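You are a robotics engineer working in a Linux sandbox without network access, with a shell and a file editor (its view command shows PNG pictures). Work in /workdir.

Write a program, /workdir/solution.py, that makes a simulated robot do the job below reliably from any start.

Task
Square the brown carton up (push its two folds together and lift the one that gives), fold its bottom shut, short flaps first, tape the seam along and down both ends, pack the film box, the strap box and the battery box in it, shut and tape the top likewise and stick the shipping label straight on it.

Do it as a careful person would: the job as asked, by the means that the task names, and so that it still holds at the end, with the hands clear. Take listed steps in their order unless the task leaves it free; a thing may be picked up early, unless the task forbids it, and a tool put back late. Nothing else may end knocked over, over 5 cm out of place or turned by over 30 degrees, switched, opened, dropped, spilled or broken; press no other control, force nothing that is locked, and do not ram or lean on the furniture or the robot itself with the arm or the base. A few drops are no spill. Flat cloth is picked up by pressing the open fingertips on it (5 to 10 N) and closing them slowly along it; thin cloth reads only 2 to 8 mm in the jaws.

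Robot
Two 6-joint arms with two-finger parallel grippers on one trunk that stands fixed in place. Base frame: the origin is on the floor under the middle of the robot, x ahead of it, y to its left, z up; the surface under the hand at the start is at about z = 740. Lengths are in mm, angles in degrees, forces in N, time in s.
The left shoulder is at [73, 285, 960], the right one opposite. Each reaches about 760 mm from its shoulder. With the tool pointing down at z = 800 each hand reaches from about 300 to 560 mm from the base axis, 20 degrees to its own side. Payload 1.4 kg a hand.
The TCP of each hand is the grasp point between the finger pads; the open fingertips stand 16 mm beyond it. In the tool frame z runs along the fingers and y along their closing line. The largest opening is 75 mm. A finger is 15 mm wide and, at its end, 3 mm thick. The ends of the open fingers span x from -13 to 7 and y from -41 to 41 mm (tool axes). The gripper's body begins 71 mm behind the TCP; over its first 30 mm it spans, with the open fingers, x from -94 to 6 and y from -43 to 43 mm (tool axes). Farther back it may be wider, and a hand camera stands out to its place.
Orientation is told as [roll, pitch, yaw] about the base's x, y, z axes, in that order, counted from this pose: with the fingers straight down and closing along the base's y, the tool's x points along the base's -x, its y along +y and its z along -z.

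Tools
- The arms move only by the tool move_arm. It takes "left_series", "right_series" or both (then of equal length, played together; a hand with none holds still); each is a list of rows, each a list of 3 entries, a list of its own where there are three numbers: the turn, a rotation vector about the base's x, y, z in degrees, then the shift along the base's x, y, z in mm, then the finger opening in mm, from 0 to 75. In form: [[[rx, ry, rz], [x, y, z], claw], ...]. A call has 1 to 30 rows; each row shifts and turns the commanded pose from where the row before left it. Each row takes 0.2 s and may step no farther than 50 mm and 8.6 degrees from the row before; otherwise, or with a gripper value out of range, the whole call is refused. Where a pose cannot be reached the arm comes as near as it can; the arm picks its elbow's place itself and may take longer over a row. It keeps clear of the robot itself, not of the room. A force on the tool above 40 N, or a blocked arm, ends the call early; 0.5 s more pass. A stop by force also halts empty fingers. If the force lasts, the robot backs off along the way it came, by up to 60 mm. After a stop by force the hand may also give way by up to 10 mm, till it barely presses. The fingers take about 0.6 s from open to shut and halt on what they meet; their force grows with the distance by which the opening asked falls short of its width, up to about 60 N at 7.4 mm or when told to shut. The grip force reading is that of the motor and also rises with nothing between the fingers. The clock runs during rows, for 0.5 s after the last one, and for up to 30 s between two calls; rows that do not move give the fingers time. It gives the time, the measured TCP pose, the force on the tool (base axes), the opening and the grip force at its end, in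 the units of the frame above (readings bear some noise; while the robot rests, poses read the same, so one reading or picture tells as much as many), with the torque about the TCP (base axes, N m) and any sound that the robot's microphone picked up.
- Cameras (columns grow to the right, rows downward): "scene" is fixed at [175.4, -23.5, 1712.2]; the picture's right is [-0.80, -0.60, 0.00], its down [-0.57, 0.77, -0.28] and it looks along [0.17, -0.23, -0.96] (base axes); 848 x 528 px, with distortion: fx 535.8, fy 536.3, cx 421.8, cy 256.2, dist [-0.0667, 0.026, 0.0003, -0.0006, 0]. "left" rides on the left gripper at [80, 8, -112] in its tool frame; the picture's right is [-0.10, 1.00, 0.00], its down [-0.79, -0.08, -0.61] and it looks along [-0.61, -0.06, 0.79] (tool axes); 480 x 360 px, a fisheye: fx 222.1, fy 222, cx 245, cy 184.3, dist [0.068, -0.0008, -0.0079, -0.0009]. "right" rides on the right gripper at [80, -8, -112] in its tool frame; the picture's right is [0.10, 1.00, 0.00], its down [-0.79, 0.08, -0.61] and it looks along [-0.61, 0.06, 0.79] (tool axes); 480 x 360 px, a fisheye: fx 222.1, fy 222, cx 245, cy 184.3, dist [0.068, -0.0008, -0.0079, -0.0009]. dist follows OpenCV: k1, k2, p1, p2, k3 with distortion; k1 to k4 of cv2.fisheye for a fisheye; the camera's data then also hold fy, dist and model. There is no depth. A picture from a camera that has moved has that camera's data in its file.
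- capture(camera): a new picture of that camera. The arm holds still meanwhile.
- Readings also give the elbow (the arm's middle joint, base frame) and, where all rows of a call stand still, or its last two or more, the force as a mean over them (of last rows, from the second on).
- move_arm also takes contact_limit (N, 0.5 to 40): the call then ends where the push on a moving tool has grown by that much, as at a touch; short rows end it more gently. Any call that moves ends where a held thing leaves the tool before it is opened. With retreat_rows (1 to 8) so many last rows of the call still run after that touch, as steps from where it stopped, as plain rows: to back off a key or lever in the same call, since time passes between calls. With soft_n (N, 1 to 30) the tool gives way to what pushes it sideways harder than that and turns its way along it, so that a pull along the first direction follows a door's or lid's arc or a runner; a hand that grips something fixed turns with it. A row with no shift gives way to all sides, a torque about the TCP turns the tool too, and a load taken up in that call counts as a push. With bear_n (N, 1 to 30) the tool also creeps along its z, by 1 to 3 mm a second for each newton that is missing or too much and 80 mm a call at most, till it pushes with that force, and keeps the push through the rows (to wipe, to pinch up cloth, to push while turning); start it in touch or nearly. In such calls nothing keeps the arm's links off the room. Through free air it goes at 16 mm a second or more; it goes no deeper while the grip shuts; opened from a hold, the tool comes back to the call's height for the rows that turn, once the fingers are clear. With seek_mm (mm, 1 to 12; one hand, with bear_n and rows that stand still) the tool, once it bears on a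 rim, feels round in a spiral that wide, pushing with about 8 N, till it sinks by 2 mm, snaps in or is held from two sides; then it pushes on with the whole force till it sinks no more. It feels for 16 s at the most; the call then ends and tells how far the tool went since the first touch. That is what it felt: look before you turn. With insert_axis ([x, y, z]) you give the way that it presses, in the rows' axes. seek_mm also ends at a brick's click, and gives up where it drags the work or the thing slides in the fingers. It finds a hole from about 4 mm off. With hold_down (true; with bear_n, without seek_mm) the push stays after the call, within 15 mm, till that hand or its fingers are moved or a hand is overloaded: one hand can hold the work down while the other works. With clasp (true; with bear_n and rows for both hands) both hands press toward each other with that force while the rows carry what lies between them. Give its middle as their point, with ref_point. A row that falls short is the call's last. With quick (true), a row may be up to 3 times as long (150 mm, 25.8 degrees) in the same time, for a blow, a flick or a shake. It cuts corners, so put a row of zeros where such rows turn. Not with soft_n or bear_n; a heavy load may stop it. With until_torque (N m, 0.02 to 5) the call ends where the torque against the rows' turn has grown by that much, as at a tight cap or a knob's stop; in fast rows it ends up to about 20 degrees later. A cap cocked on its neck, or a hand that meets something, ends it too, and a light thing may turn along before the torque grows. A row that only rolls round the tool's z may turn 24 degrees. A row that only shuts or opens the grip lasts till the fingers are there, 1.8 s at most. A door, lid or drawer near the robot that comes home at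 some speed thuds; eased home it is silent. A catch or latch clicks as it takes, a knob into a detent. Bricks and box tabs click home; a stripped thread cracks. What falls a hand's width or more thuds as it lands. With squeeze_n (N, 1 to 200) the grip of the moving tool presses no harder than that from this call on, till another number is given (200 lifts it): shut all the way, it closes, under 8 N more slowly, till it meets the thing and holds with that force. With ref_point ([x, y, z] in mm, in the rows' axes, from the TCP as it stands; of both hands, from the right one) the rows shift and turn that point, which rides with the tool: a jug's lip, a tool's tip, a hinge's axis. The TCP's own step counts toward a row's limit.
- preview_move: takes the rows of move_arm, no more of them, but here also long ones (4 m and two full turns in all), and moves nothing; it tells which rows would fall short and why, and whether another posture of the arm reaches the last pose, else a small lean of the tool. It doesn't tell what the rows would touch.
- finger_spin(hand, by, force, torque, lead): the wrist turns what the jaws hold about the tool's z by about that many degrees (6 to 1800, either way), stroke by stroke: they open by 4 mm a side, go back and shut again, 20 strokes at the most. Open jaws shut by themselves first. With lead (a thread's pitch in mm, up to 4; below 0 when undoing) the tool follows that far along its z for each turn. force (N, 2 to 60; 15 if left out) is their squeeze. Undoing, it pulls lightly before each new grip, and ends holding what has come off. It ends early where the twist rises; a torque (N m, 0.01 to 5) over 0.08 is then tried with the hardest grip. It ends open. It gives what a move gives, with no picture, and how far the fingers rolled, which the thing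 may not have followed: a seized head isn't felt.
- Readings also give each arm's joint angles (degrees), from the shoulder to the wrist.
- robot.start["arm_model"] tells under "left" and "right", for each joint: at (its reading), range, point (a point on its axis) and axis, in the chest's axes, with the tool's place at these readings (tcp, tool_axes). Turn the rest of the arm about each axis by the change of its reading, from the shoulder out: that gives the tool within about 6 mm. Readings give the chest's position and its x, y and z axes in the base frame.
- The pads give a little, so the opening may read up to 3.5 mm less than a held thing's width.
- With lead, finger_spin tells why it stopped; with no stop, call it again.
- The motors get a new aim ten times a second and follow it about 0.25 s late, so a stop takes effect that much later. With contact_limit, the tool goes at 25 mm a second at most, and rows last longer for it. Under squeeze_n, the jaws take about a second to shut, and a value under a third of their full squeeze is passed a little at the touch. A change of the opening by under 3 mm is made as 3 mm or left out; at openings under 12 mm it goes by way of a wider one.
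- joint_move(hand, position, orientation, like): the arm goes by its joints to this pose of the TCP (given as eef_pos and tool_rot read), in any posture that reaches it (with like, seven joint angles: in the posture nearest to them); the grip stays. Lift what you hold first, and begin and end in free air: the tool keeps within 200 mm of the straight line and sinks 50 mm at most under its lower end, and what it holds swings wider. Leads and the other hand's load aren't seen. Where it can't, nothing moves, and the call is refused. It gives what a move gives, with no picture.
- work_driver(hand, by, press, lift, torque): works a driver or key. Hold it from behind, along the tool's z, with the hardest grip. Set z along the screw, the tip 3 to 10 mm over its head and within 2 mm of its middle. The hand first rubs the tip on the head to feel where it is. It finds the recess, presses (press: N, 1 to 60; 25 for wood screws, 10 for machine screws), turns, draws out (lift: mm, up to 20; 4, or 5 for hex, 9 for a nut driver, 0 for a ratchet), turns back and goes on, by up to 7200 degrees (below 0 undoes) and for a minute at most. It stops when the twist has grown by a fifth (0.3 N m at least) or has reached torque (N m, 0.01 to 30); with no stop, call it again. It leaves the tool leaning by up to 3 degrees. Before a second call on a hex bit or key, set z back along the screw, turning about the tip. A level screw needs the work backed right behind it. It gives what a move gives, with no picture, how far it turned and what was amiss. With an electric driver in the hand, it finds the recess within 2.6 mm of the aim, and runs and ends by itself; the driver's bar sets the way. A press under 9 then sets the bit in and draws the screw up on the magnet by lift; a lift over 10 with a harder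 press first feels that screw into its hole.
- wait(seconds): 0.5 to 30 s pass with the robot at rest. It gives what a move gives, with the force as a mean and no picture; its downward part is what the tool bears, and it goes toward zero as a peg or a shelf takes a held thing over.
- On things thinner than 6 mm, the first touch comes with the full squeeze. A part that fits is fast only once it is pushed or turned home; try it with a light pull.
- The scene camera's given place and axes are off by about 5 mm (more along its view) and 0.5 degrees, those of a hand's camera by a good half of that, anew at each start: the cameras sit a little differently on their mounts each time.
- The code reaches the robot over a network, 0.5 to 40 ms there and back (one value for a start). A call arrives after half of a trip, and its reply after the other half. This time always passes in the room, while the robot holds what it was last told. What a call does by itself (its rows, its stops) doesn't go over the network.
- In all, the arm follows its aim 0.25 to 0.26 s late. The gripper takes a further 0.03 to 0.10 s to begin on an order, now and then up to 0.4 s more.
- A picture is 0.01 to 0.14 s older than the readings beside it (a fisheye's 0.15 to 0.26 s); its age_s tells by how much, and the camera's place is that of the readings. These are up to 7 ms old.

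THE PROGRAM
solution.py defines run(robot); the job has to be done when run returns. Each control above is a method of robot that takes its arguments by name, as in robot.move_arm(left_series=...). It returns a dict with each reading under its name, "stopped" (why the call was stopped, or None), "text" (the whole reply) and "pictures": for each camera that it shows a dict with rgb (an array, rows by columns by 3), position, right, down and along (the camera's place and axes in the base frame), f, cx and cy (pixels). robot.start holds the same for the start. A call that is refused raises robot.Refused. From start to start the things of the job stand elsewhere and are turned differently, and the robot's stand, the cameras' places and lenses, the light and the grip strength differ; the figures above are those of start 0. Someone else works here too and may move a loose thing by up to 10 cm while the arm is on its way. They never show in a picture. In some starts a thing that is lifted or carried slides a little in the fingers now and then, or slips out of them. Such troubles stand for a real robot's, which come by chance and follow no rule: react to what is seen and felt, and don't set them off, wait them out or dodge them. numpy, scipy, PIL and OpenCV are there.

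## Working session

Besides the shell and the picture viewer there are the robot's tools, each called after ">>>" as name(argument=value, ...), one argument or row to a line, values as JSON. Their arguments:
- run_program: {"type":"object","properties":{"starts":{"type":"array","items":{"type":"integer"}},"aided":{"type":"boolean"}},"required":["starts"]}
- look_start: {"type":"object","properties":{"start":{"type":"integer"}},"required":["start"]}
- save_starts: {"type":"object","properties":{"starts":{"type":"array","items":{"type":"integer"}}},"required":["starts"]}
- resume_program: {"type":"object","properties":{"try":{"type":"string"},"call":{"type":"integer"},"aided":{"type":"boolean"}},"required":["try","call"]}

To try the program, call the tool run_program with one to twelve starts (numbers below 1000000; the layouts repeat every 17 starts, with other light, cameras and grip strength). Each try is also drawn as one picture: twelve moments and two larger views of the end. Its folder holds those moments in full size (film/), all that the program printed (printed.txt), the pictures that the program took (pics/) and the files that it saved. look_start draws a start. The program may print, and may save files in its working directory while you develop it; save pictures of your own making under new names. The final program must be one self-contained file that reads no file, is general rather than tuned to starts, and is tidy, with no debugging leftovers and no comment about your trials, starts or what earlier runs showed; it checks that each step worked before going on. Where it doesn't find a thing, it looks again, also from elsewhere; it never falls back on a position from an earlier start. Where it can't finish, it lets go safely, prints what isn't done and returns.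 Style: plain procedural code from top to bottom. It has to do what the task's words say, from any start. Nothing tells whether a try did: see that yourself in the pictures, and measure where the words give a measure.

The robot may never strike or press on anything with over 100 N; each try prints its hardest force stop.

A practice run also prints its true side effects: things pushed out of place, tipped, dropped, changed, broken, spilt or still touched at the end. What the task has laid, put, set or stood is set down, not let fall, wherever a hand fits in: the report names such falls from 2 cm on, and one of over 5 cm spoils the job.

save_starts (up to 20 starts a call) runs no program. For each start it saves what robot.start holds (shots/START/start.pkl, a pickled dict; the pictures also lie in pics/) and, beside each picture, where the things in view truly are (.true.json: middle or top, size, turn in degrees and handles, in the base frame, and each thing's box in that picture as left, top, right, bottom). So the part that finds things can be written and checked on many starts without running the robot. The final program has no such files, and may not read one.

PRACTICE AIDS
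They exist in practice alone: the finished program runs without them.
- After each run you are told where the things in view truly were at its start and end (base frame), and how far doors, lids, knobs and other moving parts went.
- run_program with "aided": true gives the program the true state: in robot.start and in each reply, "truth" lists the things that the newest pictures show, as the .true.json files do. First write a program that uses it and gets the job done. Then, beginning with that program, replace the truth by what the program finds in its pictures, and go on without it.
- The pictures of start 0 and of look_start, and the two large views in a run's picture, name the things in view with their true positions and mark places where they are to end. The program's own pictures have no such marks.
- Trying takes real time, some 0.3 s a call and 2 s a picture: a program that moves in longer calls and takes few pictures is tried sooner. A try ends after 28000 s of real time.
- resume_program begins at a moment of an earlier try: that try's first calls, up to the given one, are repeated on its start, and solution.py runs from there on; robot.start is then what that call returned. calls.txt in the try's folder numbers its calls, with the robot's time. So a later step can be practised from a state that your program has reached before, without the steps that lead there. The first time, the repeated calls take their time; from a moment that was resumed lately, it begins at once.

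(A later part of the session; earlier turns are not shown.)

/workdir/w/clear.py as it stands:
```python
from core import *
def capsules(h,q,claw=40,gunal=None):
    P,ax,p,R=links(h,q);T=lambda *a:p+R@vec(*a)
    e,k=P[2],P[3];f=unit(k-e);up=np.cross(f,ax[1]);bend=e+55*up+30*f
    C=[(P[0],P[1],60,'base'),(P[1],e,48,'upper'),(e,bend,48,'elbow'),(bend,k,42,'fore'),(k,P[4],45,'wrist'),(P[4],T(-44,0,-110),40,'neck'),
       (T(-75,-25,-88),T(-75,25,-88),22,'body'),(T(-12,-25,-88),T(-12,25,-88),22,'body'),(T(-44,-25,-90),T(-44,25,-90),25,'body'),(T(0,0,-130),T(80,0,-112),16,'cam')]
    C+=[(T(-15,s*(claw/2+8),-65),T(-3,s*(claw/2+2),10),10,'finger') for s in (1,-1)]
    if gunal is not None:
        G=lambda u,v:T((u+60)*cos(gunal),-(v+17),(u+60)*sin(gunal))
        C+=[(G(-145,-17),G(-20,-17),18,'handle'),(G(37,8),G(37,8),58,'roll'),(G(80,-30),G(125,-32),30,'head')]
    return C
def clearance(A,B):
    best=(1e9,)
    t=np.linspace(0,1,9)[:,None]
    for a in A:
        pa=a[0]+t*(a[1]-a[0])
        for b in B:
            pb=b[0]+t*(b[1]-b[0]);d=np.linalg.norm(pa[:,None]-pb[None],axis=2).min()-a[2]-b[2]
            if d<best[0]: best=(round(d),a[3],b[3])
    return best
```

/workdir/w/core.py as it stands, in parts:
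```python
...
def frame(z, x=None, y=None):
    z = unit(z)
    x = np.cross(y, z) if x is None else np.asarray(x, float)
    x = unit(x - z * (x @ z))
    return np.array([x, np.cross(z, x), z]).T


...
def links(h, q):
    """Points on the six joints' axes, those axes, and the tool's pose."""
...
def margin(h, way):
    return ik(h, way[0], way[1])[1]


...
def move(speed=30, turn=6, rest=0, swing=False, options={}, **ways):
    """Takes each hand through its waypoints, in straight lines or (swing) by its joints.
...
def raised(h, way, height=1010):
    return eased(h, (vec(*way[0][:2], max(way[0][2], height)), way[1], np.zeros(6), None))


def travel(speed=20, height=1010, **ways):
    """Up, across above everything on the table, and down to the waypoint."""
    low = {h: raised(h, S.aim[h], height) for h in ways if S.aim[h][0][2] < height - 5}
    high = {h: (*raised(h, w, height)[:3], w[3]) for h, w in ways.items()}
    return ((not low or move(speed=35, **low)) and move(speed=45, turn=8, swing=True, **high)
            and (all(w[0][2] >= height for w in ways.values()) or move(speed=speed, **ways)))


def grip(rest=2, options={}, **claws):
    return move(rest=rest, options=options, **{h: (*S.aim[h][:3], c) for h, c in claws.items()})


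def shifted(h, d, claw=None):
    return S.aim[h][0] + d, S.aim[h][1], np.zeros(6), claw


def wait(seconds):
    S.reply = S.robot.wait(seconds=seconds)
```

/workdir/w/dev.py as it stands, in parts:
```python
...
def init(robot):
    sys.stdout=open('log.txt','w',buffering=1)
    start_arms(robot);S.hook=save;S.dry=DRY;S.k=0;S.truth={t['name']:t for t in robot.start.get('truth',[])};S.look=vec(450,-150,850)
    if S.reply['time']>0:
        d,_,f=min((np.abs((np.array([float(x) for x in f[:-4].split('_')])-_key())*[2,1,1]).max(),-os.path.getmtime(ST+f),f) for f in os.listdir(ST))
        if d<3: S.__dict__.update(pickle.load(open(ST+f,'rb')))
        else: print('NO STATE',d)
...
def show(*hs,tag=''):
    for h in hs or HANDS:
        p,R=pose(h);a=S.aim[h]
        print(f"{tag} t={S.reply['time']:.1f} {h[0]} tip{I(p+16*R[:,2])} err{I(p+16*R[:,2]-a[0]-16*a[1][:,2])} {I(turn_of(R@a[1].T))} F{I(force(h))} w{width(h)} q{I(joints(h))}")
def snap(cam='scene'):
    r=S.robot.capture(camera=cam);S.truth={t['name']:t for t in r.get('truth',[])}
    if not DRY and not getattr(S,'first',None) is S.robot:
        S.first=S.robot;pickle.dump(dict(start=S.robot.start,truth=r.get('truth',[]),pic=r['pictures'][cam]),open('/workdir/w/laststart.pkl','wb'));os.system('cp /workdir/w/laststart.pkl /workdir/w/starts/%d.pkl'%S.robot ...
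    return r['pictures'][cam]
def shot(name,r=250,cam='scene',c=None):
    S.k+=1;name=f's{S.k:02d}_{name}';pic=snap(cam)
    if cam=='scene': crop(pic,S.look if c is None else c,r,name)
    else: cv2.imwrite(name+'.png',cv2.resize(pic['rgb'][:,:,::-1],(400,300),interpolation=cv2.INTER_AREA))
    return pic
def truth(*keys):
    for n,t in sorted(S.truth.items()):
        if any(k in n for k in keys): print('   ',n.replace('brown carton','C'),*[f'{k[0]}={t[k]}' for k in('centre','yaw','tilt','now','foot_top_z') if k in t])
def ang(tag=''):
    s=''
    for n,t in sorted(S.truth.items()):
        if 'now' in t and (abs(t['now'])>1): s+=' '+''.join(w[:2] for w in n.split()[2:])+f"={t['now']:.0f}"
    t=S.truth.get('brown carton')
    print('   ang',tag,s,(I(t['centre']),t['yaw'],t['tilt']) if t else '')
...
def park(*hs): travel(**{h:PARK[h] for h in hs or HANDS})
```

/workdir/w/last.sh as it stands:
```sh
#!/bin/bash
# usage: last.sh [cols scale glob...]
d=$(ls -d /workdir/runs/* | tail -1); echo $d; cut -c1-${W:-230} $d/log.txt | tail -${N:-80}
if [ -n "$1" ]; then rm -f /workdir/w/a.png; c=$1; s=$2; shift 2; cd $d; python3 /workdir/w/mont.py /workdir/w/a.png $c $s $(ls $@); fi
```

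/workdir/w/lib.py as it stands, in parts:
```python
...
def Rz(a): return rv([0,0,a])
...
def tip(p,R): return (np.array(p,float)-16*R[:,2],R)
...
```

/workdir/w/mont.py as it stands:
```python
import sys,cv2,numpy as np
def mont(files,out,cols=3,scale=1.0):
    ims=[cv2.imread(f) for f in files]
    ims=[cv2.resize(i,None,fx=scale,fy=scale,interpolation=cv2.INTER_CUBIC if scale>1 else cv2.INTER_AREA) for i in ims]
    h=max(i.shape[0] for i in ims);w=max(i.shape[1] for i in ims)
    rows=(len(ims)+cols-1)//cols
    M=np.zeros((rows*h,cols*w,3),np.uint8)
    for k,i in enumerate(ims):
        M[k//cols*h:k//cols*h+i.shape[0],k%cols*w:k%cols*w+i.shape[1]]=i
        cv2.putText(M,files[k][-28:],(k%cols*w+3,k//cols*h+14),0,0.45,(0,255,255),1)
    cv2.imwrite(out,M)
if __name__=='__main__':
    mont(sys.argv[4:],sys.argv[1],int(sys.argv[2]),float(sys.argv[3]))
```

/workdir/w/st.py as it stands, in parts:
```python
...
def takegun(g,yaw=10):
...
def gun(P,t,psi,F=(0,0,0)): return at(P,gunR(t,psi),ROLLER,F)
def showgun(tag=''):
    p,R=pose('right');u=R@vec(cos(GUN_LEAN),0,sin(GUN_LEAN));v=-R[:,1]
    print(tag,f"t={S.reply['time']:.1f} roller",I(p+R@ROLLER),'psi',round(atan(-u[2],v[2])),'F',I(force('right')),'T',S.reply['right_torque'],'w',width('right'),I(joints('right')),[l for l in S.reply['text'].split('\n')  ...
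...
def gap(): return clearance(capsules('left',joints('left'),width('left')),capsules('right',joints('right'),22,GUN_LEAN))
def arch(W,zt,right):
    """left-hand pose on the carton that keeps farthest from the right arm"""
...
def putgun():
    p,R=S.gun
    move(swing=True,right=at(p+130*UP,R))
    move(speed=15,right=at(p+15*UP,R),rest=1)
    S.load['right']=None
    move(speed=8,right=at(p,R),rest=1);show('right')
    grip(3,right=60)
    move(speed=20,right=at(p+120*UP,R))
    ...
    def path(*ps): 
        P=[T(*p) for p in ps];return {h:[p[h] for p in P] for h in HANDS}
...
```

View /workdir/w/a.png

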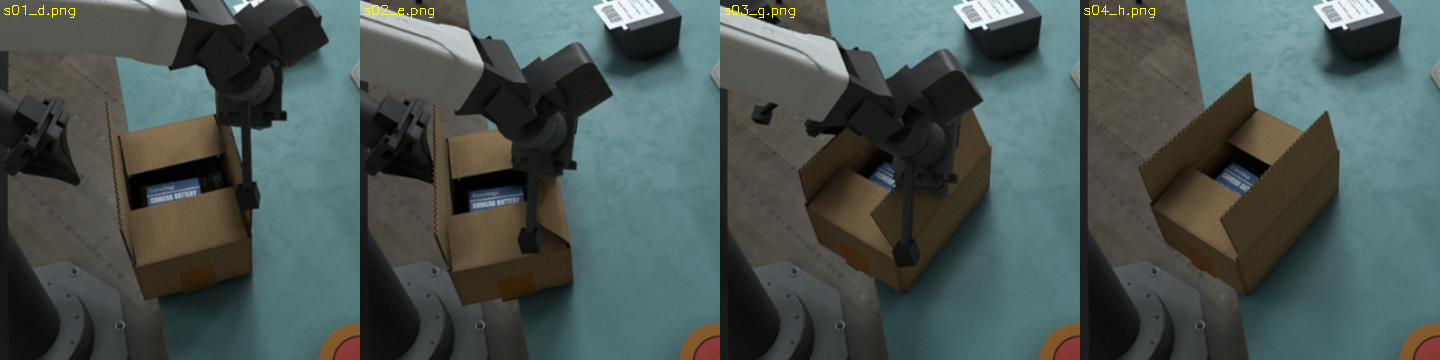

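```bash
cd /workdir
cat >> w/st.py <<'E'
def flapway(c,yaw,zh,s,a,out=0,N=0,claw=None,beta=20):
    Q=Rz(yaw)@Ry(-s*a)
    R=Q@frame((0,-cos(beta),-sin(beta)),x=(0,sin(beta),-cos(beta)))
    return at(vec(c[0],c[1],zh)+Rz(yaw)@vec(s*77,0,0)+Q@vec(0,98,60)-out*R[:,2],R,push=-N*UP,claw=claw)
def crease(c,yaw,zh,s,top=82):
    F=lambda *a,**k:flapway(c,yaw,zh,s,*a,**k)
    travel(height=zh+150,left=F(0,60,claw=60))
    move(speed=15,rest=1,left=F(0));show('left');shot('at')
    grip(3,left=0);show('left');ang()
    for a in (30,60,top):
        move(speed=15,turn=5,left=F(a,N=2+a/25));show('left');snap();ang(a)
    wait(6);shot('down');ang()
    move(speed=15,turn=5,left=F(50,N=1))
    grip(2,left=25);move(speed=20,left=F(50,60));shot('out');ang()
E
cat > w/t16.py <<'E'
import sys; sys.path.insert(0,'/workdir/w')
from st import *
for beta in (10,20,30,40):
  for zh in (846,917):
    print(beta,zh,[[round(min(margin('left',flapway(c,8,zh,s,a,o,beta=beta)) for a,o in ((0,60),(0,0),(40,0),(82,0),(50,60)))) for s in (1,-1)] for c in ((400,-180),(450,-180),(400,-300),(450,-300))])
for s in (1,-1):
  for a in (0,40,82):
    w=flapway((420,-180),8,846,s,a);q=ik('left',*w[:2])[0];print(s,a,I(q),I(links('left',q)[0][3]),I(links('left',q)[0][4]))
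w=flapway((420,-180),8,846,1,0,60);print(raised('left',w,996)[0],margin('left',raised('left',w,996)))
E
python3 w/t16.py
```

```text
10 846 [[-6, 11], [2, 20], [12, 25], [18, 34]]
10 917 [[7, 21], [14, 23], [22, 33], [27, 36]]
20 846 [[-4, 17], [3, 14], [15, 29], [20, 25]]
20 917 [[9, 17], [15, 14], [24, 29], [17, 25]]
30 846 [[-1, 8], [5, 6], [18, 18], [8, 11]]
30 917 [[12, 8], [17, 6], [20, 18], [-8, 15]]
40 846 [[3, 3], [9, -41], [11, 9], [-18, -20]]
40 917 [[16, 3], [12, -42], [-8, 5], [-36, -30]]
1 0 [30 38 96 -13 42 -24] [408 99 1042] [463 68 1004]
1 40 [39 32 123 -47 62 -50] [308 98 989] [362 53 967]
1 82 [46 53 129 -89 74 -83] [256 99 872] [308 46 868]
-1 0 [45 19 128 -33 56 -14] [263 94 1035] [310 46 1004]
-1 40 [34 36 110 -27 33 17] [358 97 1003] [411 60 967]
-1 82 [30 61 98 -60 18 74] [402 104 879] [466 68 868]
[474.8 -16.4 996. ] 35.2285467981471
```

```bash
cd /workdir; sed -i 's/claw=None,beta=20):/claw=None,beta=24):/; s/def crease(c,yaw,zh,s,top=82)/def crease(c,yaw,zh,s,top=80)/' w/st.py
cat > solution.py <<'E'
import sys; sys.path.insert(0,'/workdir/w')
from st import *
def pos():
    snap();t=S.truth['brown carton'];yaw=t['yaw']+90;c=vec(*t['centre'])-Rz(yaw)@vec(77,0,0);print(c,yaw);S.look=c+vec(0,0,50);return c,yaw
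def run(robot):
    init(robot)
    c,yaw=pos();park('right')
    crease(c,yaw,846,1)
    c,yaw=pos()
    crease(c,yaw,846,-1)
    park('left');shot('end');ang()
E
python3 w/dry.py 2>&1 | grep -i -E "unreach|error|Trace|stop" | head
```

```text
(no output)
```

>>> resume_program(
  try="057_start15",
  call=246,
  aided=true,
)

```text
start 15: the program ran to its end; ended at 513 s after 43 calls; force stops 0; side effects: none; picture: runs/059_start15/film.png
truly, at the start (base frame, mm): film box middle [684.0, 59.0, 759.0], turned 25.0 degrees; brown carton inside top [466.0, -91.0, 818.0], turned -99.0 degrees; strap box middle [438.0, 132.0, 760.0], turned -30.0 degrees; battery box middle [488.0, 291.0, 755.0], turned -56.0 degrees; shipping label middle [651.0, 192.0, 815.0], turned -80.0 degrees; brown carton front bottom flap middle [422.0, -84.0, 742.0], turned to 0.0 degrees (shut 90.0, open 0.0); brown carton left bottom flap middle [432.0, -50.0, 748.0], turned to 0.0 degrees (shut 90.0, open 0.0); brown carton back bottom flap middle [398.0, -232.0, 751.0], turned to 0.0 degrees (shut 90.0, open 0.0); brown carton right bottom flap middle [397.0, -268.0, 744.0], turned to -0.0 degrees (shut 90.0, open 0.0); brown carton left wall middle [516.0, -64.0, 748.0], turned to 2.0 degrees (shut 90.0, open 0.0); brown carton back wall middle [486.0, -246.0, 751.0], turned to 178.0 degrees (shut 90.0, open 0.0); brown carton right wall middle [481.0, -281.0, 744.0], turned to 2.0 degrees (shut 90.0, open 0.0); brown carton left top flap middle [599.0, -77.0, 748.0], turned to 0.0 degrees (shut 90.0, open 0.0); brown carton front top flap middle [598.0, -113.0, 742.0], turned to 0.0 degrees (shut 90.0, open 0.0); label feeder middle [676.0, 196.0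, 777.0], turned -80.0 degrees; brown carton back top flap middle [574.0, -261.0, 751.0], turned to 0.0 degrees (shut 90.0, open 0.0)
truly, at the end (base frame, mm): brown carton middle [489.0, -176.0, 794.0], turned -87.0 degrees; film box middle [450.0, -190.0, 767.0], turned -87.0 degrees; strap box middle [379.0, -188.0, 767.0], turned -87.0 degrees; battery box middle [402.0, -185.0, 803.0], turned 4.0 degrees; shipping label middle [651.0, 192.0, 815.0], turned -80.0 degrees; brown carton right wall middle [419.0, -293.0, 793.0], turned to 88.9 degrees (shut 90.0, open 0.0); brown carton right top flap middle [416.0, -255.0, 841.0], turned to 87.5 degrees (shut 90.0, open 0.0); brown carton back top flap middle [362.0, -186.0, 870.0], turned to 46.2 degrees (shut 90.0, open 0.0); red tape gun middle [549.0, -501.0, 769.0], turned 29.0 degrees
truly, parts that move: brown carton front bottom flap turns from 90 (shut) to 0 (open) degrees: 0 at the start, 0 to 90.1 on the way, 90.1 at the end; brown carton left bottom flap turns from 90 (shut) to 0 (open) degrees: 0 at the start, 0 to 89.8 on the way, 89.7 at the end; brown carton back bottom flap turns from 90 (shut) to 0 (open) degrees: 0 at the start, 0 to 89.4 on the way, 89.4 at the end; brown carton right bottom flap turns from 90 (shut) to 0 (open) degrees: -0 at the start, -0 to -0 on the way, -0 at the end; brown carton left wall turns from 90 (shut) to 0 (open) degrees: 2 at the start, 2 to 88.9 on the way, 88.9 at the end; brown carton back wall turns from 90 (shut) to 0 (open) degrees: 178 at the start, 91.1 to 178 on the way, 91.1 at the end; brown carton right wall turns from 90 (shut) to 0 (open) degrees: 2 at the start, 2 to 88.9 on the way, 88.9 at the end; brown carton left top flap turns from 90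 (shut) to 0 (open) degrees: 0 at the start, 0 to 92.6 on the way, 92.5 at the end
```

```bash
cd /workdir; N=80 w/last.sh 4 .9 's*.png'
```

```text
/workdir/runs/059_start15
[ 411.  -182.7  794. ] -1.0
 t=466.3 l tip[487 -99 893] err[-3 2 -6] [2 0 -1] F[-9 5 -1] w59.9 q[31 46 77 13 38 -38]
 t=468.1 l tip[490 -100 895] err[0 0 -4] [1 -1 0] F[-7 6 0] w2.7 q[31 46 77 12 38 -38]
   ang   babofl=89 bawa=92 frbofl=90 frtofl=-1 lebofl=90 letofl=93 lewa=88 ritofl=80 riwa=88 ('[488 -184 794]', -91.0, 91)
 t=469.8 l tip[465 -98 888] err[2 2 -3] [1 0 1] F[7 -3 3] w2.7 q[36 33 109 -24 52 -51]
   ang 30  babofl=89 bawa=92 frtofl=29 lebofl=90 letofl=92 lewa=88 ritofl=80 riwa=88 ('[488 -183 794]', -91.0, 91)
 t=471.5 l tip[445 -98 867] err[2 2 -4] [1 -1 1] F[2 0 7] w2.7 q[41 39 126 -62 64 -69]
   ang 60  babofl=89 bawa=93 frtofl=60 lebofl=90 letofl=92 lewa=87 ritofl=86 riwa=87 ('[488 -183 794]', -91.0, 91)
 t=472.8 l tip[439 -98 850] err[3 2 -4] [0 -1 2] F[0 2 7] w2.7 q[44 53 127 -86 68 -83]
   ang 80  babofl=89 bawa=93 frtofl=80 lebofl=90 letofl=92 lewa=87 ritofl=89 riwa=87 ('[488 -182 794]', -90.0, 91)
   ang   babofl=89 bawa=93 frtofl=81 lebofl=90 letofl=92 lewa=87 ritofl=89 riwa=87 ('[488 -182 794]', -90.0, 90)
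   ang   babofl=89 bawa=93 frtofl=46 lebofl=90 letofl=92 lewa=87 ritofl=84 riwa=87 ('[485 -173 794]', -87.0, 91)
[ 408.1 -177.   794. ] 3.0
 t=489.8 l tip[325 -95 889] err[-2 2 -10] [2 0 0] F[-5 5 1] w59.7 q[44 18 125 -20 52 -22]
 t=491.5 l tip[327 -96 890] err[0 2 -10] [2 0 0] F[-4 6 1] w2.7 q[44 19 125 -20 53 -22]
   ang   babofl=89 bawa=93 frtofl=46 lebofl=90 letofl=92 lewa=87 ritofl=84 riwa=87 ('[485 -173 794]', -87.0, 91)
 t=493.2 l tip[356 -96 884] err[3 1 -7] [1 -2 -1] F[-6 3 5] w2.7 q[36 33 106 -5 34 -8]
   ang 30  batofl=27 bawa=91 frtofl=44 lebofl=90 letofl=92 lewa=89 ritofl=86 riwa=89 ('[490 -177 792]', -87.0, 89)
 t=494.9 l tip[373 -96 864] err[0 -1 -7] [0 -1 -2] F[-5 2 7] w2.7 q[31 50 90 -2 17 15]
   ang 60  batofl=60 bawa=91 frtofl=44 lebofl=90 letofl=92 lewa=89 ritofl=88 riwa=89 ('[488 -178 794]', -87.0, 90)
 t=496.5 l tip[379 -97 849] err[-1 -1 -5] [0 0 -2] F[-3 2 6] w2.7 q[30 62 88 -32 8 53]
   ang 80  batofl=81 bawa=91 frtofl=44 lebofl=90 letofl=92 lewa=89 ritofl=89 riwa=89 ('[487 -179 794]', -88.0, 90)
   ang   batofl=81 bawa=91 frtofl=44 lebofl=90 letofl=92 lewa=89 ritofl=89 riwa=89 ('[487 -179 793]', -88.0, 90)
   ang   batofl=46 bawa=91 frtofl=44 lebofl=90 letofl=92 lewa=89 ritofl=88 riwa=89 ('[489 -176 794]', -87.0, 90)
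   ang   batofl=46 ritofl=88 riwa=89 ('[489 -176 794]', -87.0, 90)
```

View /workdir/w/a.png

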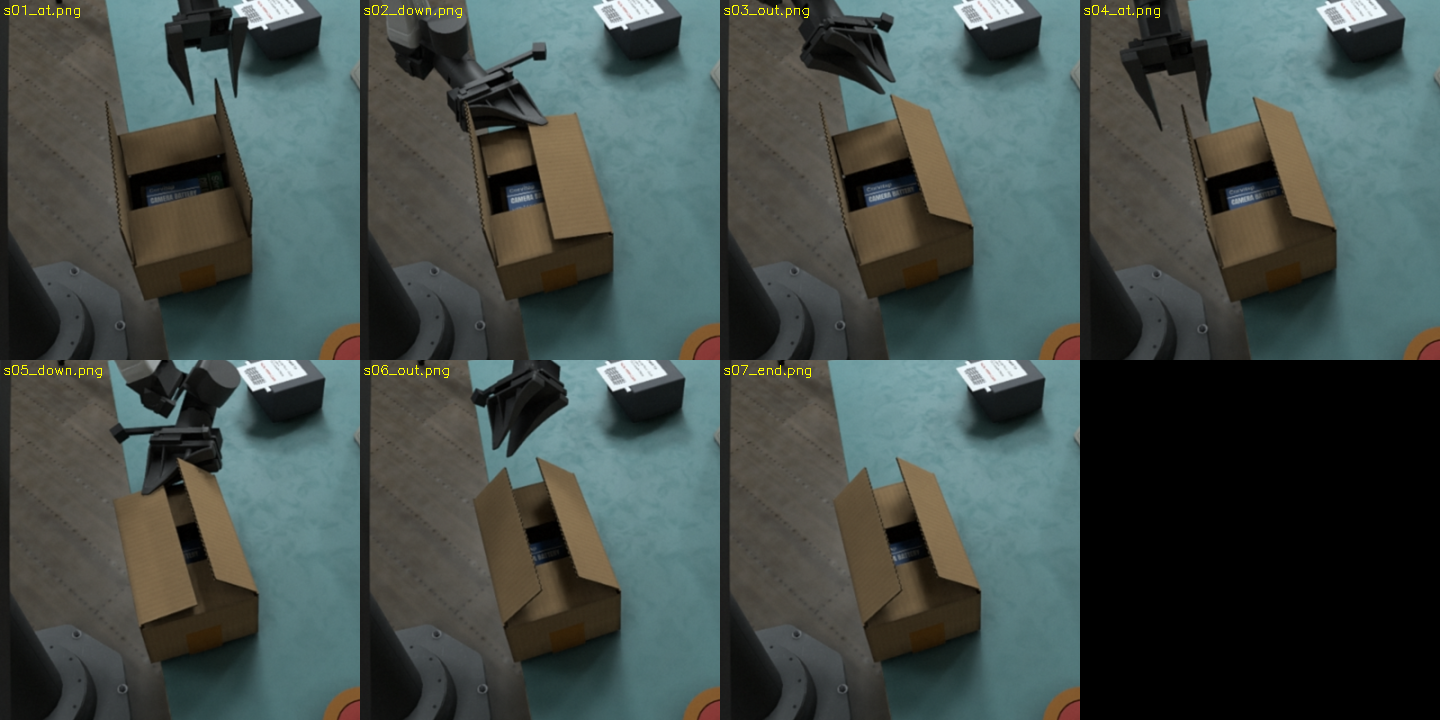

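```bash
cd /workdir; cat w/sol_tape_ok.py; tail -3 runs/059_start15/calls.txt; cat runs/021_start15/solution.py; cat w/stages.py | head -120
```

```text
import sys; sys.path.insert(0,'/workdir/w')
from st import *
def run(robot):
    init(robot);snap()
    c,yaw=walls();c=c+vec(2,0,0);S.look=c+vec(0,40,60);Z=Rz(yaw);o=c*[1,1,0];zh=919
    W=lambda x,y,z:o+Z@vec(x,y,zh+z)
    park('right')
    takegun((564,-516))
    RL=rpy(0,-42,yaw-78)
    move(swing=True,left=tip(W(0,45,100),RL,claw=75))
    move(speed=15,left=tip(W(0,45,50),RL))
    move(speed=8,left=[tip(W(0,45,25),RL,(0,0,-6),70),tip(W(0,45,10),RL,(0,0,-9),55)],rest=2);show('left');snap();ang()
    t=Z@vec(0,1,0)
    move(swing=True,right=gun(W(0,-190,60),t,105))
    move(speed=15,right=gun(W(0,-150,-45),t,115));showgun()
    move(speed=8,right=[gun(W(0,-126,-52),t,115),gun(W(0,-126,-52),t,115,6*t)],rest=2);showgun();print(gap())
    move(speed=8,right=[gun(W(0,-126,-10),t,115,6*t+UP),gun(W(0,-122,10),t,110,3*t+UP),gun(W(0,-112,22),t,105,t+UP)],rest=1);showgun()
    move(speed=8,right=[gun(W(0,-95,12),t,95,t-4*UP),gun(W(0,0,12.5),t,80,t-5*UP)],rest=1);showgun();print(gap());shot('a');ang()
    move(speed=15,left=shifted('left',vec(0,15,25)))
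    move(speed=25,left=shifted('left',vec(-20,120,60)))
    move(swing=True,left=at((330,420,1130),rpy(0,-60,15),claw=0))
    t2=Rz(8)@t
    move(speed=8,right=[gun(W(0,60,12.5),t,60,t-5*UP),gun(W(0,105,12.5),t2,35,t-4*UP)],rest=1);showgun();shot('b');ang()
    move(speed=8,right=[gun(W(0,150,14),t2,20,t),gun(W(0,150,-20),t2,10),gun(W(0,145,-40),t2,8)],rest=1);showgun();shot('c');ang()
    lean,head,x,y=arch(W,zh,gun(W(0,126,-45),t2,8));R=rpy(0,-lean,head)
    move(swing=True,left=tip(W(x,y,170),rpy(0,-70,head)));show('left');print(gap())
    move(speed=20,left=tip(W(x,y,30),R));show('left');print(gap())
    move(speed=10,left=tip(W(x,y,0),R,-9*UP),rest=1);show('left');print(gap());shot('d');ang()
    save()
    move(speed=8,left=tip(W(x,y,0),R,-9*UP+2*t),right=gun(W(0,126,-35),t2,8,-5*t),rest=2);showgun();show('left');print(gap());snap();ang()
    move(speed=6,right=gun(W(0,126,-55),t2,8,-5*t-UP),rest=2);showgun();shot('e');ang()
    move(speed=8,right=gun(W(0,140,-55),t2,8),rest=1);showgun()
    move(speed=20,left=[tip(W(x,y,30),R),tip(W(x,y,170),rpy(0,-70,head))])
    move(swing=True,left=at((330,420,1130),rpy(0,-60,15),claw=0))
    for psi in (25,40,55): move(speed=8,right=gun(W(0,145,-75),t2,psi),rest=1);showgun()
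    move(speed=15,right=[gun(W(0,170,-35),t2,60),gun(W(0,150,100),t2,90)]);showgun()
    move(swing=True,right=gun(W(0,-250,100),t,100))
    move(swing=True,left=at(W(-20,170,90),rpy(0,-35,-70),claw=75));shot('l',cam='left');ang()
287 509.2 s move_arm
288 512.9 s move_arm
289 512.9 s capture
import sys; sys.path.insert(0,'/workdir/w')
from stages import *
def run(robot):
    init(robot);G.truth={t['name']:t for t in robot.start['truth']}
    drag(*flatpose(),A(440,-150,740));snap()
    c,Z=flatpose();G.look=c+A(0,0,80);print(c)
    square(c,Z)
    goj(**PARK);snap()
    c,Z=walls() or (c+A(0,0,75),Z)
    stand(A(c[0],c[1]+10,740),Z,A(450,-150,740))
    c,Z=walls();c[2]=740;G.look=c+A(0,0,150)
    foldshort(c,Z,917)
    c,Z=walls() or (c,Z);c[2]=740
    foldlong(c,Z,917)
from lib import *
PARK=dict(left=(A(300,200,980),rpy2R([0,-20,0])),right=(A(300,-450,980),rpy2R([0,-20,0])))
def flatpose():
    t=G.truth['brown carton inside'];Z=Rz(t['yaw']+90);return A(*t['top'][:2],740)+Z@A(45,0,0),Z
def drag(c,Z,c2):
    R=Z@rpy2R([0,-5,0])
    goj(right=tip(c+Z@A(0,-75,60),R),left=PARK['left'],claws=dict(right=75))
    go(v=15,right=tip(c+Z@A(0,-75,-8),R),hold=2)
    R=rpy2R([0,-5,0])
    go(v=15,w=3,right=tip(c2+A(0,-75,-3),R),hold=2)
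    go(v=20,right=tip(c2+A(0,-75,60),R))
def square(c,Z,top=145):
    W=lambda x,y,z: c+Z@A(x,y,z)
    RL=Z@rpy2R([-20,-15,0]);RR=Z@rpy2R([7,-15,0])
    goj(left=tip(W(0,130,60),RL),right=tip(W(0,-280,60),RR),claws=dict(left=0,right=0))
    go(v=15,left=tip(W(0,126,-12),RL),right=tip(W(0,-276,-8),RR),hold=2)
    def both(a,F,d=0,tl=-20,tr=7,v=6,up=10,pic=False):
        r=np.radians(a);RL=Z@rpy2R([tl,-15,0]);RR=Z@rpy2R([tr,-15-a/10,0]);Fy,Fz=F*np.cos(np.radians(d)),F*np.sin(np.radians(d))
        go(v=v,w=3,left=push('left',*tip(W(0,113-Fy*.35,1),RL),Z@A(0,-Fy,-8)),right=push('right',*tip(W(0,-113-150*np.cos(r)+Fy*.35,150*np.sin(r)-4+up),RR),Z@A(0,Fy,-Fz)),hold=1)
        if pic: show('left');show('right');shot(f'a{a}');ang()
    both(2,5,up=0);both(2,26,v=12,up=0);both(10,26,4);both(20,16,10,v=10);both(30,12,18);both(45,8,28,-22,5);both(60,6,38,-28,0);both(75,5,45,-36,-5,up=5);both(95,4,45,-38,-10,up=0)
    for a in (75,55,35): both(a,0,0,-36,0,v=12,up=0)
    shift('right',[0,-30,10]);snap();ang()
    def notch(a,ro,dz,dy=0):
        r=np.radians(a);R=Z@rpy2R([ro,-15,0]);e=R[:,1];d=50*e[2]
        L=W(0,-114-150*np.cos(r)+min(d/np.tan(r),10)+dy,8+150*np.sin(r)-d+dz)
        return tip(L+25*e,R)
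    go(right=notch(40,35,25,-30),claws=dict(right=50),hold=1)
    go(v=10,right=[notch(40,35,5,-20),notch(45,35,8,10),notch(60,32,12,15),notch(75,30,12,15),notch(90,30,3,15),notch(102,28,-10,10)],hold=1);show('right');snap();ang()
    go(v=10,left=tip(W(-30,200,100),Z@rpy2R([-40,-15,0])))
    go(left=tip(W(-80,330,150),Z@rpy2R([-20,-15,0])));snap();ang()
    go(v=8,right=[notch(115,25,-12,5),notch(130,20,-12)],hold=1);show('right');snap();ang()
    go(v=8,right=[notch(135,15,-20)],hold=1);show('right');snap();ang();G.robot.wait(seconds=20)
    go(v=10,right=[notch(130,15,5),notch(115,15,10,-5),notch(100,15,15,-10),notch(80,25,25,-25)],hold=2)
    shift('right',[0,-30,40]);snap();ang()
def flapR(Z,phi,a=20):
    F=Z@Ry(phi);return frame(F@Rz(a)@A(1,0,0),y=F@A(0,0,1))
def stand(c,Z,c2,p0=35,p1=80):
    """c: footprint centre of the lying tube, c2: where it is to stand"""
    hg=c+Z@A(-51,0,156);at=lambda hg,Z,phi,m=None:(hg-Z@Ry(phi if m is None else m)@A(54,0,0),flapR(Z,phi))
    p,R=at(hg,Z,p0,0)
    goj(right=(p-60*R[:,2]+A(0,0,20),R),claws=dict(right=75))
    go(v=15,right=(p+A(0,0,-5),R),hold=1);show('right')
    for w,m,dz in ((40,5,0),(24,15,5),(14,25,8),(0,35,12)): go(right=at(hg+A(0,0,dz),Z,p0,m),claws=dict(right=w),hold=1)
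    grip(right=0);show('right');ang()
    E=c2+A(-79,0,0);I3=np.eye(3)
    hinge=lambda al: E+Ry(al)@A(-177,0,156)
    go(v=15,w=4,right=[at(hg+A(0,0,70),Z,55),at(hinge(68)+A(0,0,25),I3,p1)],hold=2);show('right');snap();ang()
    go(v=10,right=[at(hinge(al)+A(0,0,-10),I3,p1) for al in (69,78,88)],hold=2);show('right');snap();ang()
    grip(right=40);shift('right',-70*G.cmd['right'][1][:,2]);goj(**PARK);shot('stood');ang();walls()
def walls():
    T=G.truth;l,r=T.get('brown carton left wall'),T.get('brown carton right wall')
    print('walls',[(n[13:],T[n]['centre']) for n in T if 'wall' in n or n=='brown carton'])
    if l and r:
        l,r=A(*l['centre']),A(*r['centre']);d=l-r;d*=np.sign(d[1])
        return (l+r)/2,Rz(np.degrees(np.arctan2(-d[0],d[1])))
def claspR(h,Z,a,beta=55):
    s=SIDE[h];return Z@Ry(a)@frame(A(0,-s*np.cos(np.radians(beta)),-np.sin(np.radians(beta))),x=[-1,0,0])
def clasp(c,Z,a,out=0,F=0):
    T={}
    for h in H:
        s=SIDE[h];b,a0=G.cl[h];p,R=tip(c+Z@A(0,s*(116+out-.35*F),0),claspR(h,Z,a0+a,b))
        T[h]=push(h,p,R,Z@A(0,-s*F,0)) if F else (p,R)
    return T
def quarter(c,Z,c2,span=84,F=7):
    """c, c2: centre of the end walls before and after"""
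    n=8;path=[(c,Z,0)]
    for k in range(1,n+1):
        p=c+(c2-c)*k/n;Zk=rv(rvec(Z)*(1-k/n));an=np.radians(span*k/n)
        p[2]=max(p[2],740+(126*np.sin(an)+79*np.cos(an) if c[2]<840 else 126*np.cos(an)+79*np.sin(an)))+(25 if k<n else 10)
        path.append((p,Zk,span*k/n))
    G.cl={}
    for h in H:
        m,b,a0=max((min(ik(h,*tip(p+Zk@A(0,SIDE[h]*116,0),claspR(h,Zk,a0+a,b)))[1] for p,Zk,a in path[::2]),b,a0) for b in (45,50,55,60) for a0 in range(-76,-50,2))
        G.cl[h]=(b,a0);print(h,m,b,a0)
    goj(**clasp(c+A(0,0,130),Z,15,50),claws=dict(left=0,right=0))
    go(v=20,**clasp(c+A(0,0,-5),Z,0,30));go(v=8,**clasp(c+A(0,0,-5),Z,0,0,F),hold=2);show('left');show('right');shot('clasp')
    for k in range(1,n+1):
        go(v=15,w=4,**clasp(*path[k],0,F))
        if k in(4,8): show('left');show('right');shot('turn');walls();ang()
    go(v=6,**clasp(c2+A(0,0,-10),np.eye(3),span,0,F),hold=1);show('left');show('right')
    go(v=8,**clasp(c2+A(0,0,-5),np.eye(3),span,25),hold=1)
    go(v=20,**clasp(c2+A(0,0,30),np.eye(3),span-30,70));shot('stood');ang();walls()

def leanR(h,Z,ro=35,pi=-20): return Z@rpy2R([-SIDE[h]*ro,pi,0])
def foldshort(c,Z,zh):
    """c footprint centre, zh height of the long flaps' hinges"""
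    W=lambda x,y,z: c+Z@A(x,y,0)+A(0,0,z-c[2])
    def T(a,r=58,off=6,dz=0,ro=25):
        s,co=np.sin(np.radians(a)),np.cos(np.radians(a))
        return {h:tip(W(0,SIDE[h]*(110-r*s+off*co),zh-4+r*co+off*s+dz),leanR(h,Z,ro)) for h in H}
    goj(**T(-25,100),claws=dict(left=0,right=0))
    go(v=15,**T(-20,62,dz=-8))
    for a in (0,25,50,70,90): go(v=10,**T(a,dz=-8))
    go(v=10,**T(110,55,dz=-15));go(v=10,**T(60,65,dz=5))
    def Q(y,z): return {h:tip(W(-14,SIDE[h]*(110-y),zh+z),leanR(h,Z,8)) for h in H}
    go(**Q(10,40),claws=dict(left=48,right=48),hold=2)
    go(v=10,**Q(10,-40-18),hold=1);show('left');show('right');snap();ang()
    go(**Q(3,-40-18),claws=dict(left=13,right=13),hold=5);G.robot.wait(seconds=5);show('left');show('right');shot('short');ang()
    go(**Q(10,-40-18),claws=dict(left=48,right=48),hold=1)
    go(v=12,**Q(10,40));go(v=15,**T(0,110),claws=dict(left=0,right=0));shot('short2');ang()
def foldlong(c,Z,zh,wait=10):
    W=lambda x,y,z: c+Z@A(x,y,0)+A(0,0,z-c[2])
    def T(a,r=55,dz=0):
        s,co=np.sin(np.radians(a)),np.cos(np.radians(a))
        return {h:tip(W(-SIDE[h]*(77-r*s+10*co),SIDE[h]*12,zh+r*co+4*s+dz),leanR(h,Z,38,-25)) for h in H}
    go(v=20,**T(-10,120))
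    go(v=15,**T(-20,62,dz=-8));shot('long0')
    for a in (0,20,40,60,75,90): go(v=8,**T(a,dz=-12))
    show('left');show('right');shot('long');ang();G.robot.wait(seconds=wait)
    go(v=10,**T(60,55,10));go(v=15,**T(20,110));shot('long2');ang();walls()

# ---------------- tape gun
def gripR(yaw,al):
    u=Rz(yaw)@A(1,0,0);return frame(A(0,0,-1)*np.cos(np.radians(al))+u*np.sin(np.radians(al)),x=u)
def takegun(g,al=30,ug=-60):
    p=A(g[0],g[1],769)+Rz(10)@A(ug,-17,0)
    d=next(d for d in range(0,40) if min(ik('right',p+A(0,0,k),gripR(10+d,al))[1] for k in (0,70))>1.5)
    R=gripR(10+d,al);print('turn',d);G.mem['gun']=dict(p=p,R=R,al=al,ug=138-ug)
    goj(right=(p+A(0,0,110),R),claws=dict(right=75))
```

```bash
cd /workdir; cat >> w/st.py <<'E'
AWAY=at((330,420,1130),rpy(0,-60,15),claw=0)
def tape(c,yaw,zt):
    Z=Rz(yaw);W=lambda x,y,z:vec(c[0],c[1],zt)+Z@vec(x+2,y,z)
    RL=rpy(0,-42,yaw-78);t=Z[:,1];t2=Rz(8)@t
    travel(height=zt+120,left=tip(W(0,45,70),RL,claw=75))
    move(speed=8,left=[tip(W(0,45,50),RL),tip(W(0,45,25),RL,-6*UP,70),tip(W(0,45,10),RL,-9*UP,55)],rest=2);show('left');shot('hold');ang()
    move(swing=True,right=gun(W(0,-190,60),t,105))
    move(speed=15,right=gun(W(0,-150,-45),t,115));showgun()
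    move(speed=8,right=[gun(W(0,-126,-52),t,115),gun(W(0,-126,-52),t,115,6*t)],rest=2);showgun();print(gap())
    move(speed=8,right=[gun(W(0,-126,-10),t,115,6*t+UP),gun(W(0,-122,10),t,110,3*t+UP),gun(W(0,-112,22),t,105,t+UP)],rest=1);showgun()
    move(speed=8,right=[gun(W(0,-95,12),t,95,t-4*UP),gun(W(0,0,12.5),t,80,t-5*UP)],rest=1);showgun();print(gap());shot('a');ang()
    move(speed=15,left=shifted('left',vec(0,15,25)))
    move(speed=25,left=shifted('left',vec(-20,120,60)))
    move(swing=True,left=AWAY)
    move(speed=8,right=[gun(W(0,60,12.5),t,60,t-5*UP),gun(W(0,105,12.5),t2,35,t-4*UP)],rest=1);showgun();shot('b');ang()
    move(speed=8,right=[gun(W(0,150,14),t2,20,t),gun(W(0,150,-20),t2,10),gun(W(0,145,-40),t2,8)],rest=1);showgun();shot('c');ang()
    lean,head,x,y=arch(W,zt,gun(W(0,126,-45),t2,8));R=rpy(0,-lean,head)
    move(swing=True,left=tip(W(x,y,170),rpy(0,-70,head)));show('left');print(gap())
    move(speed=20,left=tip(W(x,y,30),R));show('left');print(gap())
    move(speed=10,left=tip(W(x,y,0),R,-9*UP),rest=1);show('left');print(gap());shot('d');ang()
    move(speed=8,left=tip(W(x,y,0),R,-9*UP+2*t),right=gun(W(0,126,-35),t2,8,-5*t),rest=2);showgun();show('left');print(gap());snap();ang()
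    move(speed=6,right=gun(W(0,126,-55),t2,8,-5*t-UP),rest=2);showgun();shot('e');ang()
    move(speed=8,right=gun(W(0,140,-55),t2,8),rest=1);showgun()
    move(speed=20,left=[tip(W(x,y,30),R),tip(W(x,y,170),rpy(0,-70,head))])
    move(swing=True,left=AWAY)
    for psi in (25,40,55): move(speed=8,right=gun(W(0,145,-70),t2,psi),rest=1);showgun()
    move(speed=15,right=[gun(W(0,170,-35),t2,60),gun(W(0,150,100),t2,90)]);showgun()
    move(swing=True,right=gun(W(0,-250,100),t,100))
    move(swing=True,left=at(W(-20,170,90),rpy(0,-35,-70),claw=75));shot('l',cam='left');ang()
E
cat > solution.py <<'E'
import sys; sys.path.insert(0,'/workdir/w')
from st import *
def pos():
    snap();t=S.truth['brown carton'];yaw=t['yaw']+90;c=vec(*t['centre'])-Rz(yaw)@vec(77,0,0);print(c,yaw);S.look=c+vec(0,0,50);return c,yaw
def run(robot):
    init(robot)
    c,yaw=pos()
    takegun((549,-501),29)
    tape(c,yaw,848)
    putgun();park();shot('end');ang()
E
python3 w/dry.py 2>&1 | grep -i -E "unreach|error|Trace|stop" | head
```

```text
(no output)
```

>>> resume_program(
  try="059_start15",
  call=288,
  aided=true,
)

```text
start 15: the program ran to its end; ended at 625 s after 50 calls; force stops 0; side effects: none; picture: runs/060_start15/film.png
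truly, at the start (base frame, mm): film box middle [684.0, 59.0, 759.0], turned 25.0 degrees; brown carton inside top [466.0, -91.0, 818.0], turned -99.0 degrees; strap box middle [438.0, 132.0, 760.0], turned -30.0 degrees; battery box middle [488.0, 291.0, 755.0], turned -56.0 degrees; shipping label middle [651.0, 192.0, 815.0], turned -80.0 degrees; brown carton front bottom flap middle [422.0, -84.0, 742.0], turned to 0.0 degrees (shut 90.0, open 0.0); brown carton left bottom flap middle [432.0, -50.0, 748.0], turned to 0.0 degrees (shut 90.0, open 0.0); brown carton back bottom flap middle [398.0, -232.0, 751.0], turned to 0.0 degrees (shut 90.0, open 0.0); brown carton right bottom flap middle [397.0, -268.0, 744.0], turned to -0.0 degrees (shut 90.0, open 0.0); brown carton left wall middle [516.0, -64.0, 748.0], turned to 2.0 degrees (shut 90.0, open 0.0); brown carton back wall middle [486.0, -246.0, 751.0], turned to 178.0 degrees (shut 90.0, open 0.0); brown carton right wall middle [481.0, -281.0, 744.0], turned to 2.0 degrees (shut 90.0, open 0.0); brown carton left top flap middle [599.0, -77.0, 748.0], turned to 0.0 degrees (shut 90.0, open 0.0); brown carton front top flap middle [598.0, -113.0, 742.0], turned to 0.0 degrees (shut 90.0, open 0.0); label feeder middle [676.0, 196.0, 777.0], turned -80.0 degrees; brown carton back top flap middle [574.0, -261.0, 751.0], turned to 0.0 degrees (shut 90.0, open 0.0)
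truly, at the end (base frame, mm): brown carton middle [490.0, -185.0, 792.0], turned -86.0 degrees; shipping label middle [651.0, 192.0, 815.0], turned -80.0 degrees; brown carton right wall middle [421.0, -303.0, 792.0], turned to 88.9 degrees (shut 90.0, open 0.0); brown carton right top flap middle [418.0, -265.0, 839.0], turned to 89.9 degrees (shut 90.0, open 0.0); red tape gun middle [543.0, -501.0, 769.0], turned 37.0 degrees; brown carton back top flap middle [375.0, -195.0, 843.0], turned to 90.2 degrees (shut 90.0, open 0.0)
truly, parts that move: brown carton front bottom flap turns from 90 (shut) to 0 (open) degrees: 0 at the start, 0 to 0 on the way, 0 at the end; brown carton left bottom flap turns from 90 (shut) to 0 (open) degrees: 0 at the start, 0 to 89.8 on the way, 89.7 at the end; brown carton back bottom flap turns from 90 (shut) to 0 (open) degrees: 0 at the start, 0 to 0 on the way, 0 at the end; brown carton right bottom flap turns from 90 (shut) to 0 (open) degrees: -0 at the start, -0 to -0 on the way, -0 at the end; brown carton left wall turns from 90 (shut) to 0 (open) degrees: 2 at the start, 2 to 88.9 on the way, 88.9 at the end; brown carton back wall turns from 90 (shut) to 0 (open) degrees: 178 at the start, 91.1 to 178 on the way, 91.1 at the end; brown carton right wall turns from 90 (shut) to 0 (open) degrees: 2 at the start, 2 to 88.9 on the way, 88.9 at the end; brown carton left top flap turns from 90 (shut) to 0 (open) degrees: 0 at the start, 0 to 92.6 on the way, 92.4 at the end
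```

```bash
cd /workdir; N=80 w/last.sh 4 .9 's*.png'
```

```text
/workdir/runs/060_start15
[ 412.1 -180.   794. ] 3.0
turn 0
 t=518.6 r tip[504 -541 750] err[-4 2 -4] [1 -1 -2] F[0 -1 3] w75.0 q[-38 54 80 39 75 115]
 t=521.8 r tip[506 -541 751] err[-3 2 -3] [1 -1 -2] F[0 -2 4] w21.9 q[-38 54 80 39 75 116]
 t=524.5 r tip[506 -540 876] err[-2 3 -7] [2 -1 -2] F[0 1 -8] w21.9 q[-38 45 67 62 74 116]
 t=533.7 l tip[408 -133 847] err[-4 2 -8] [3 0 -2] F[-1 1 13] w54.7 q[47 42 80 22 72 -24]
   ang   batofl=90 bawa=91 frtofl=90 lebofl=90 letofl=92 lewa=89 ritofl=90 riwa=89 ('[490 -176 793]', -87.0, 90)
 t=541.7 roller [410 -321 801] psi 117 F [1 0 -1] T [-0.04, 0.1, -0.07] w 21.9 [-40 0 142 -28 41 10] []
 t=544.0 roller [411 -294 799] psi 117 F [1 -8 -3] T [-1.02, 0.06, 0.09] w 21.9 [-37 -3 146 -32 44 13] ['heard: rip']
(145, 'finger', 'head')
 t=547.7 roller [414 -276 878] psi 107 F [0 -1 -10] T [0.04, -0.05, 0.05] w 21.9 [-26 -23 137 -7 56 9] ['heard: snap, rip, rip']
 t=553.6 roller [413 -172 859] psi 82 F [-3 -4 0] T [0.01, 0.17, 0.07] w 21.9 [33 -22 135 -5 121 0] ['heard: rip, rip, rip']
(8, 'body', 'roll')
   ang   batofl=90 bawa=91 frtofl=90 lebofl=90 letofl=92 lewa=89 ritofl=90 riwa=89 ('[490 -176 792]', -87.0, 90)
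 t=568.4 roller [400 -70 856] psi 36 F [-2 -8 0] T [-0.38, 0.06, 0.03] w 21.9 [69 28 102 -14 159 -30] ['heard: rip']
   ang   batofl=90 bawa=91 frtofl=90 lebofl=90 letofl=92 lewa=89 ritofl=90 riwa=89 ('[490 -176 792]', -87.0, 90)
 t=574.0 roller [400 -31 808] psi 11 F [-4 -9 2] T [0.35, 0.1, 0.05] w 21.9 [74 67 75 -41 169 -68] []
   ang   batofl=90 bawa=91 frtofl=90 lebofl=90 letofl=92 lewa=89 ritofl=90 ('[490 -176 792]', -87.0, 90)
arch ((37, 'finger', 'head'), 20, -30, -50, 85)
STOP ['left hand out of reach, approached as far as the arm can: row 18 (row 18: the arm would meet the other arm; short by 38.0 mm and 3.0 degrees)']
 t=578.2 l tip[381 -68 1014] err[0 0 0] [0 0 0] F[0 0 3] w0.0 q[58 5 114 -2 117 12]
(9, 'wrist', 'elbow')
 t=580.3 l tip[366 -101 867] err[6 -3 -11] [0 -1 2] F[-5 7 -2] w0.0 q[54 45 64 52 99 24]
(45, 'elbow', 'elbow')
STOP ['left hand out of reach, approached as far as the arm can: row 4 (row 4: the arm would meet the other arm; short by 7.0 mm and 1.0 degrees)']
 t=581.6 l tip[357 -93 846] err[0 0 0] [0 0 0] F[0 -2 19] w0.0 q[54 46 67 51 99 24]
(40, 'fore', 'elbow')
   ang   batofl=90 bawa=91 frtofl=90 lebofl=90 letofl=92 lewa=89 ritofl=90 riwa=89 ('[490 -176 793]', -87.0, 90)
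STOP stopped in row 1 (left hand): the arm was blocked (hand on something outside); the commanded pose is now the measured one
 t=582.2 roller [401 -27 800] psi 13 F [0 0 -2] T [0.33, 0.07, -0.08] w 21.9 [74 67 75 -41 169 -66] []
 t=582.2 l tip[357 -94 849] err[0 0 0] [0 0 0] F[0 1 2] w0.0 q[54 46 67 51 99 24]
(40, 'fore', 'elbow')
   ang   batofl=90 bawa=91 frtofl=90 lebofl=90 letofl=92 lewa=89 ritofl=90 riwa=89 ('[490 -176 792]', -87.0, 90)
STOP ["right hand out of reach, approached as far as the arm can: row 3 (row 3: the arm would meet the robot's body; short by 11.0 mm and 2.0 degrees)"]
 t=583.3 roller [394 -48 817] psi 10 F [4 12 -3] T [0.36, 0.05, -0.06] w 21.9 [73 66 77 -45 171 -71] []
   ang   batofl=90 bawa=91 frtofl=90 lebofl=90 letofl=92 lewa=89 ritofl=90 riwa=89 ('[490 -176 792]', -87.0, 90)
STOP ["right hand out of reach, approached as far as the arm can: row 2 (row 2: the arm would meet the robot's body; short by 11.0 mm and 1.0 degrees)"]
 t=584.3 roller [398 -46 829] psi 9 F [-1 1 -1] T [0.51, 0.07, -0.11] w 21.9 [73 66 77 -49 170 -77] []
STOP ['left hand out of reach, approached as far as the arm can: row 10 (row 10: the arm would meet the other arm; short by 10.0 mm and 4.0 degrees)']
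 t=592.3 roller [403 -54 791] psi 18 F [2 8 -7] T [0.31, 0.06, -0.08] w 21.9 [72 56 88 -28 164 -48] []
 t=594.4 roller [406 -56 787] psi 34 F [1 7 -7] T [0.39, 0.02, -0.1] w 21.9 [70 41 100 -24 158 -32] []
 t=596.5 roller [407 -55 783] psi 49 F [3 7 -7] T [0.34, 0.02, -0.09] w 21.9 [65 26 112 -22 151 -19] []
 t=600.2 roller [415 -50 951] psi 85 F [0 1 -9] T [0.15, -0.04, 0.0] w 21.9 [46 -10 107 10 124 4] ['heard: snap']
   ang   batofl=90 bawa=91 frtofl=90 lebofl=90 letofl=92 lewa=89 ritofl=90 riwa=89 ('[490 -185 792]', -86.0, 90)
 t=616.7 r tip[506 -548 757] err[-2 -5 4] [-2 -1 6] F[-1 0 4] w21.9 q[-39 56 74 43 76 106]
   ang   batofl=90 ritofl=90 riwa=89 ('[490 -185 792]', -86.0, 90)
```

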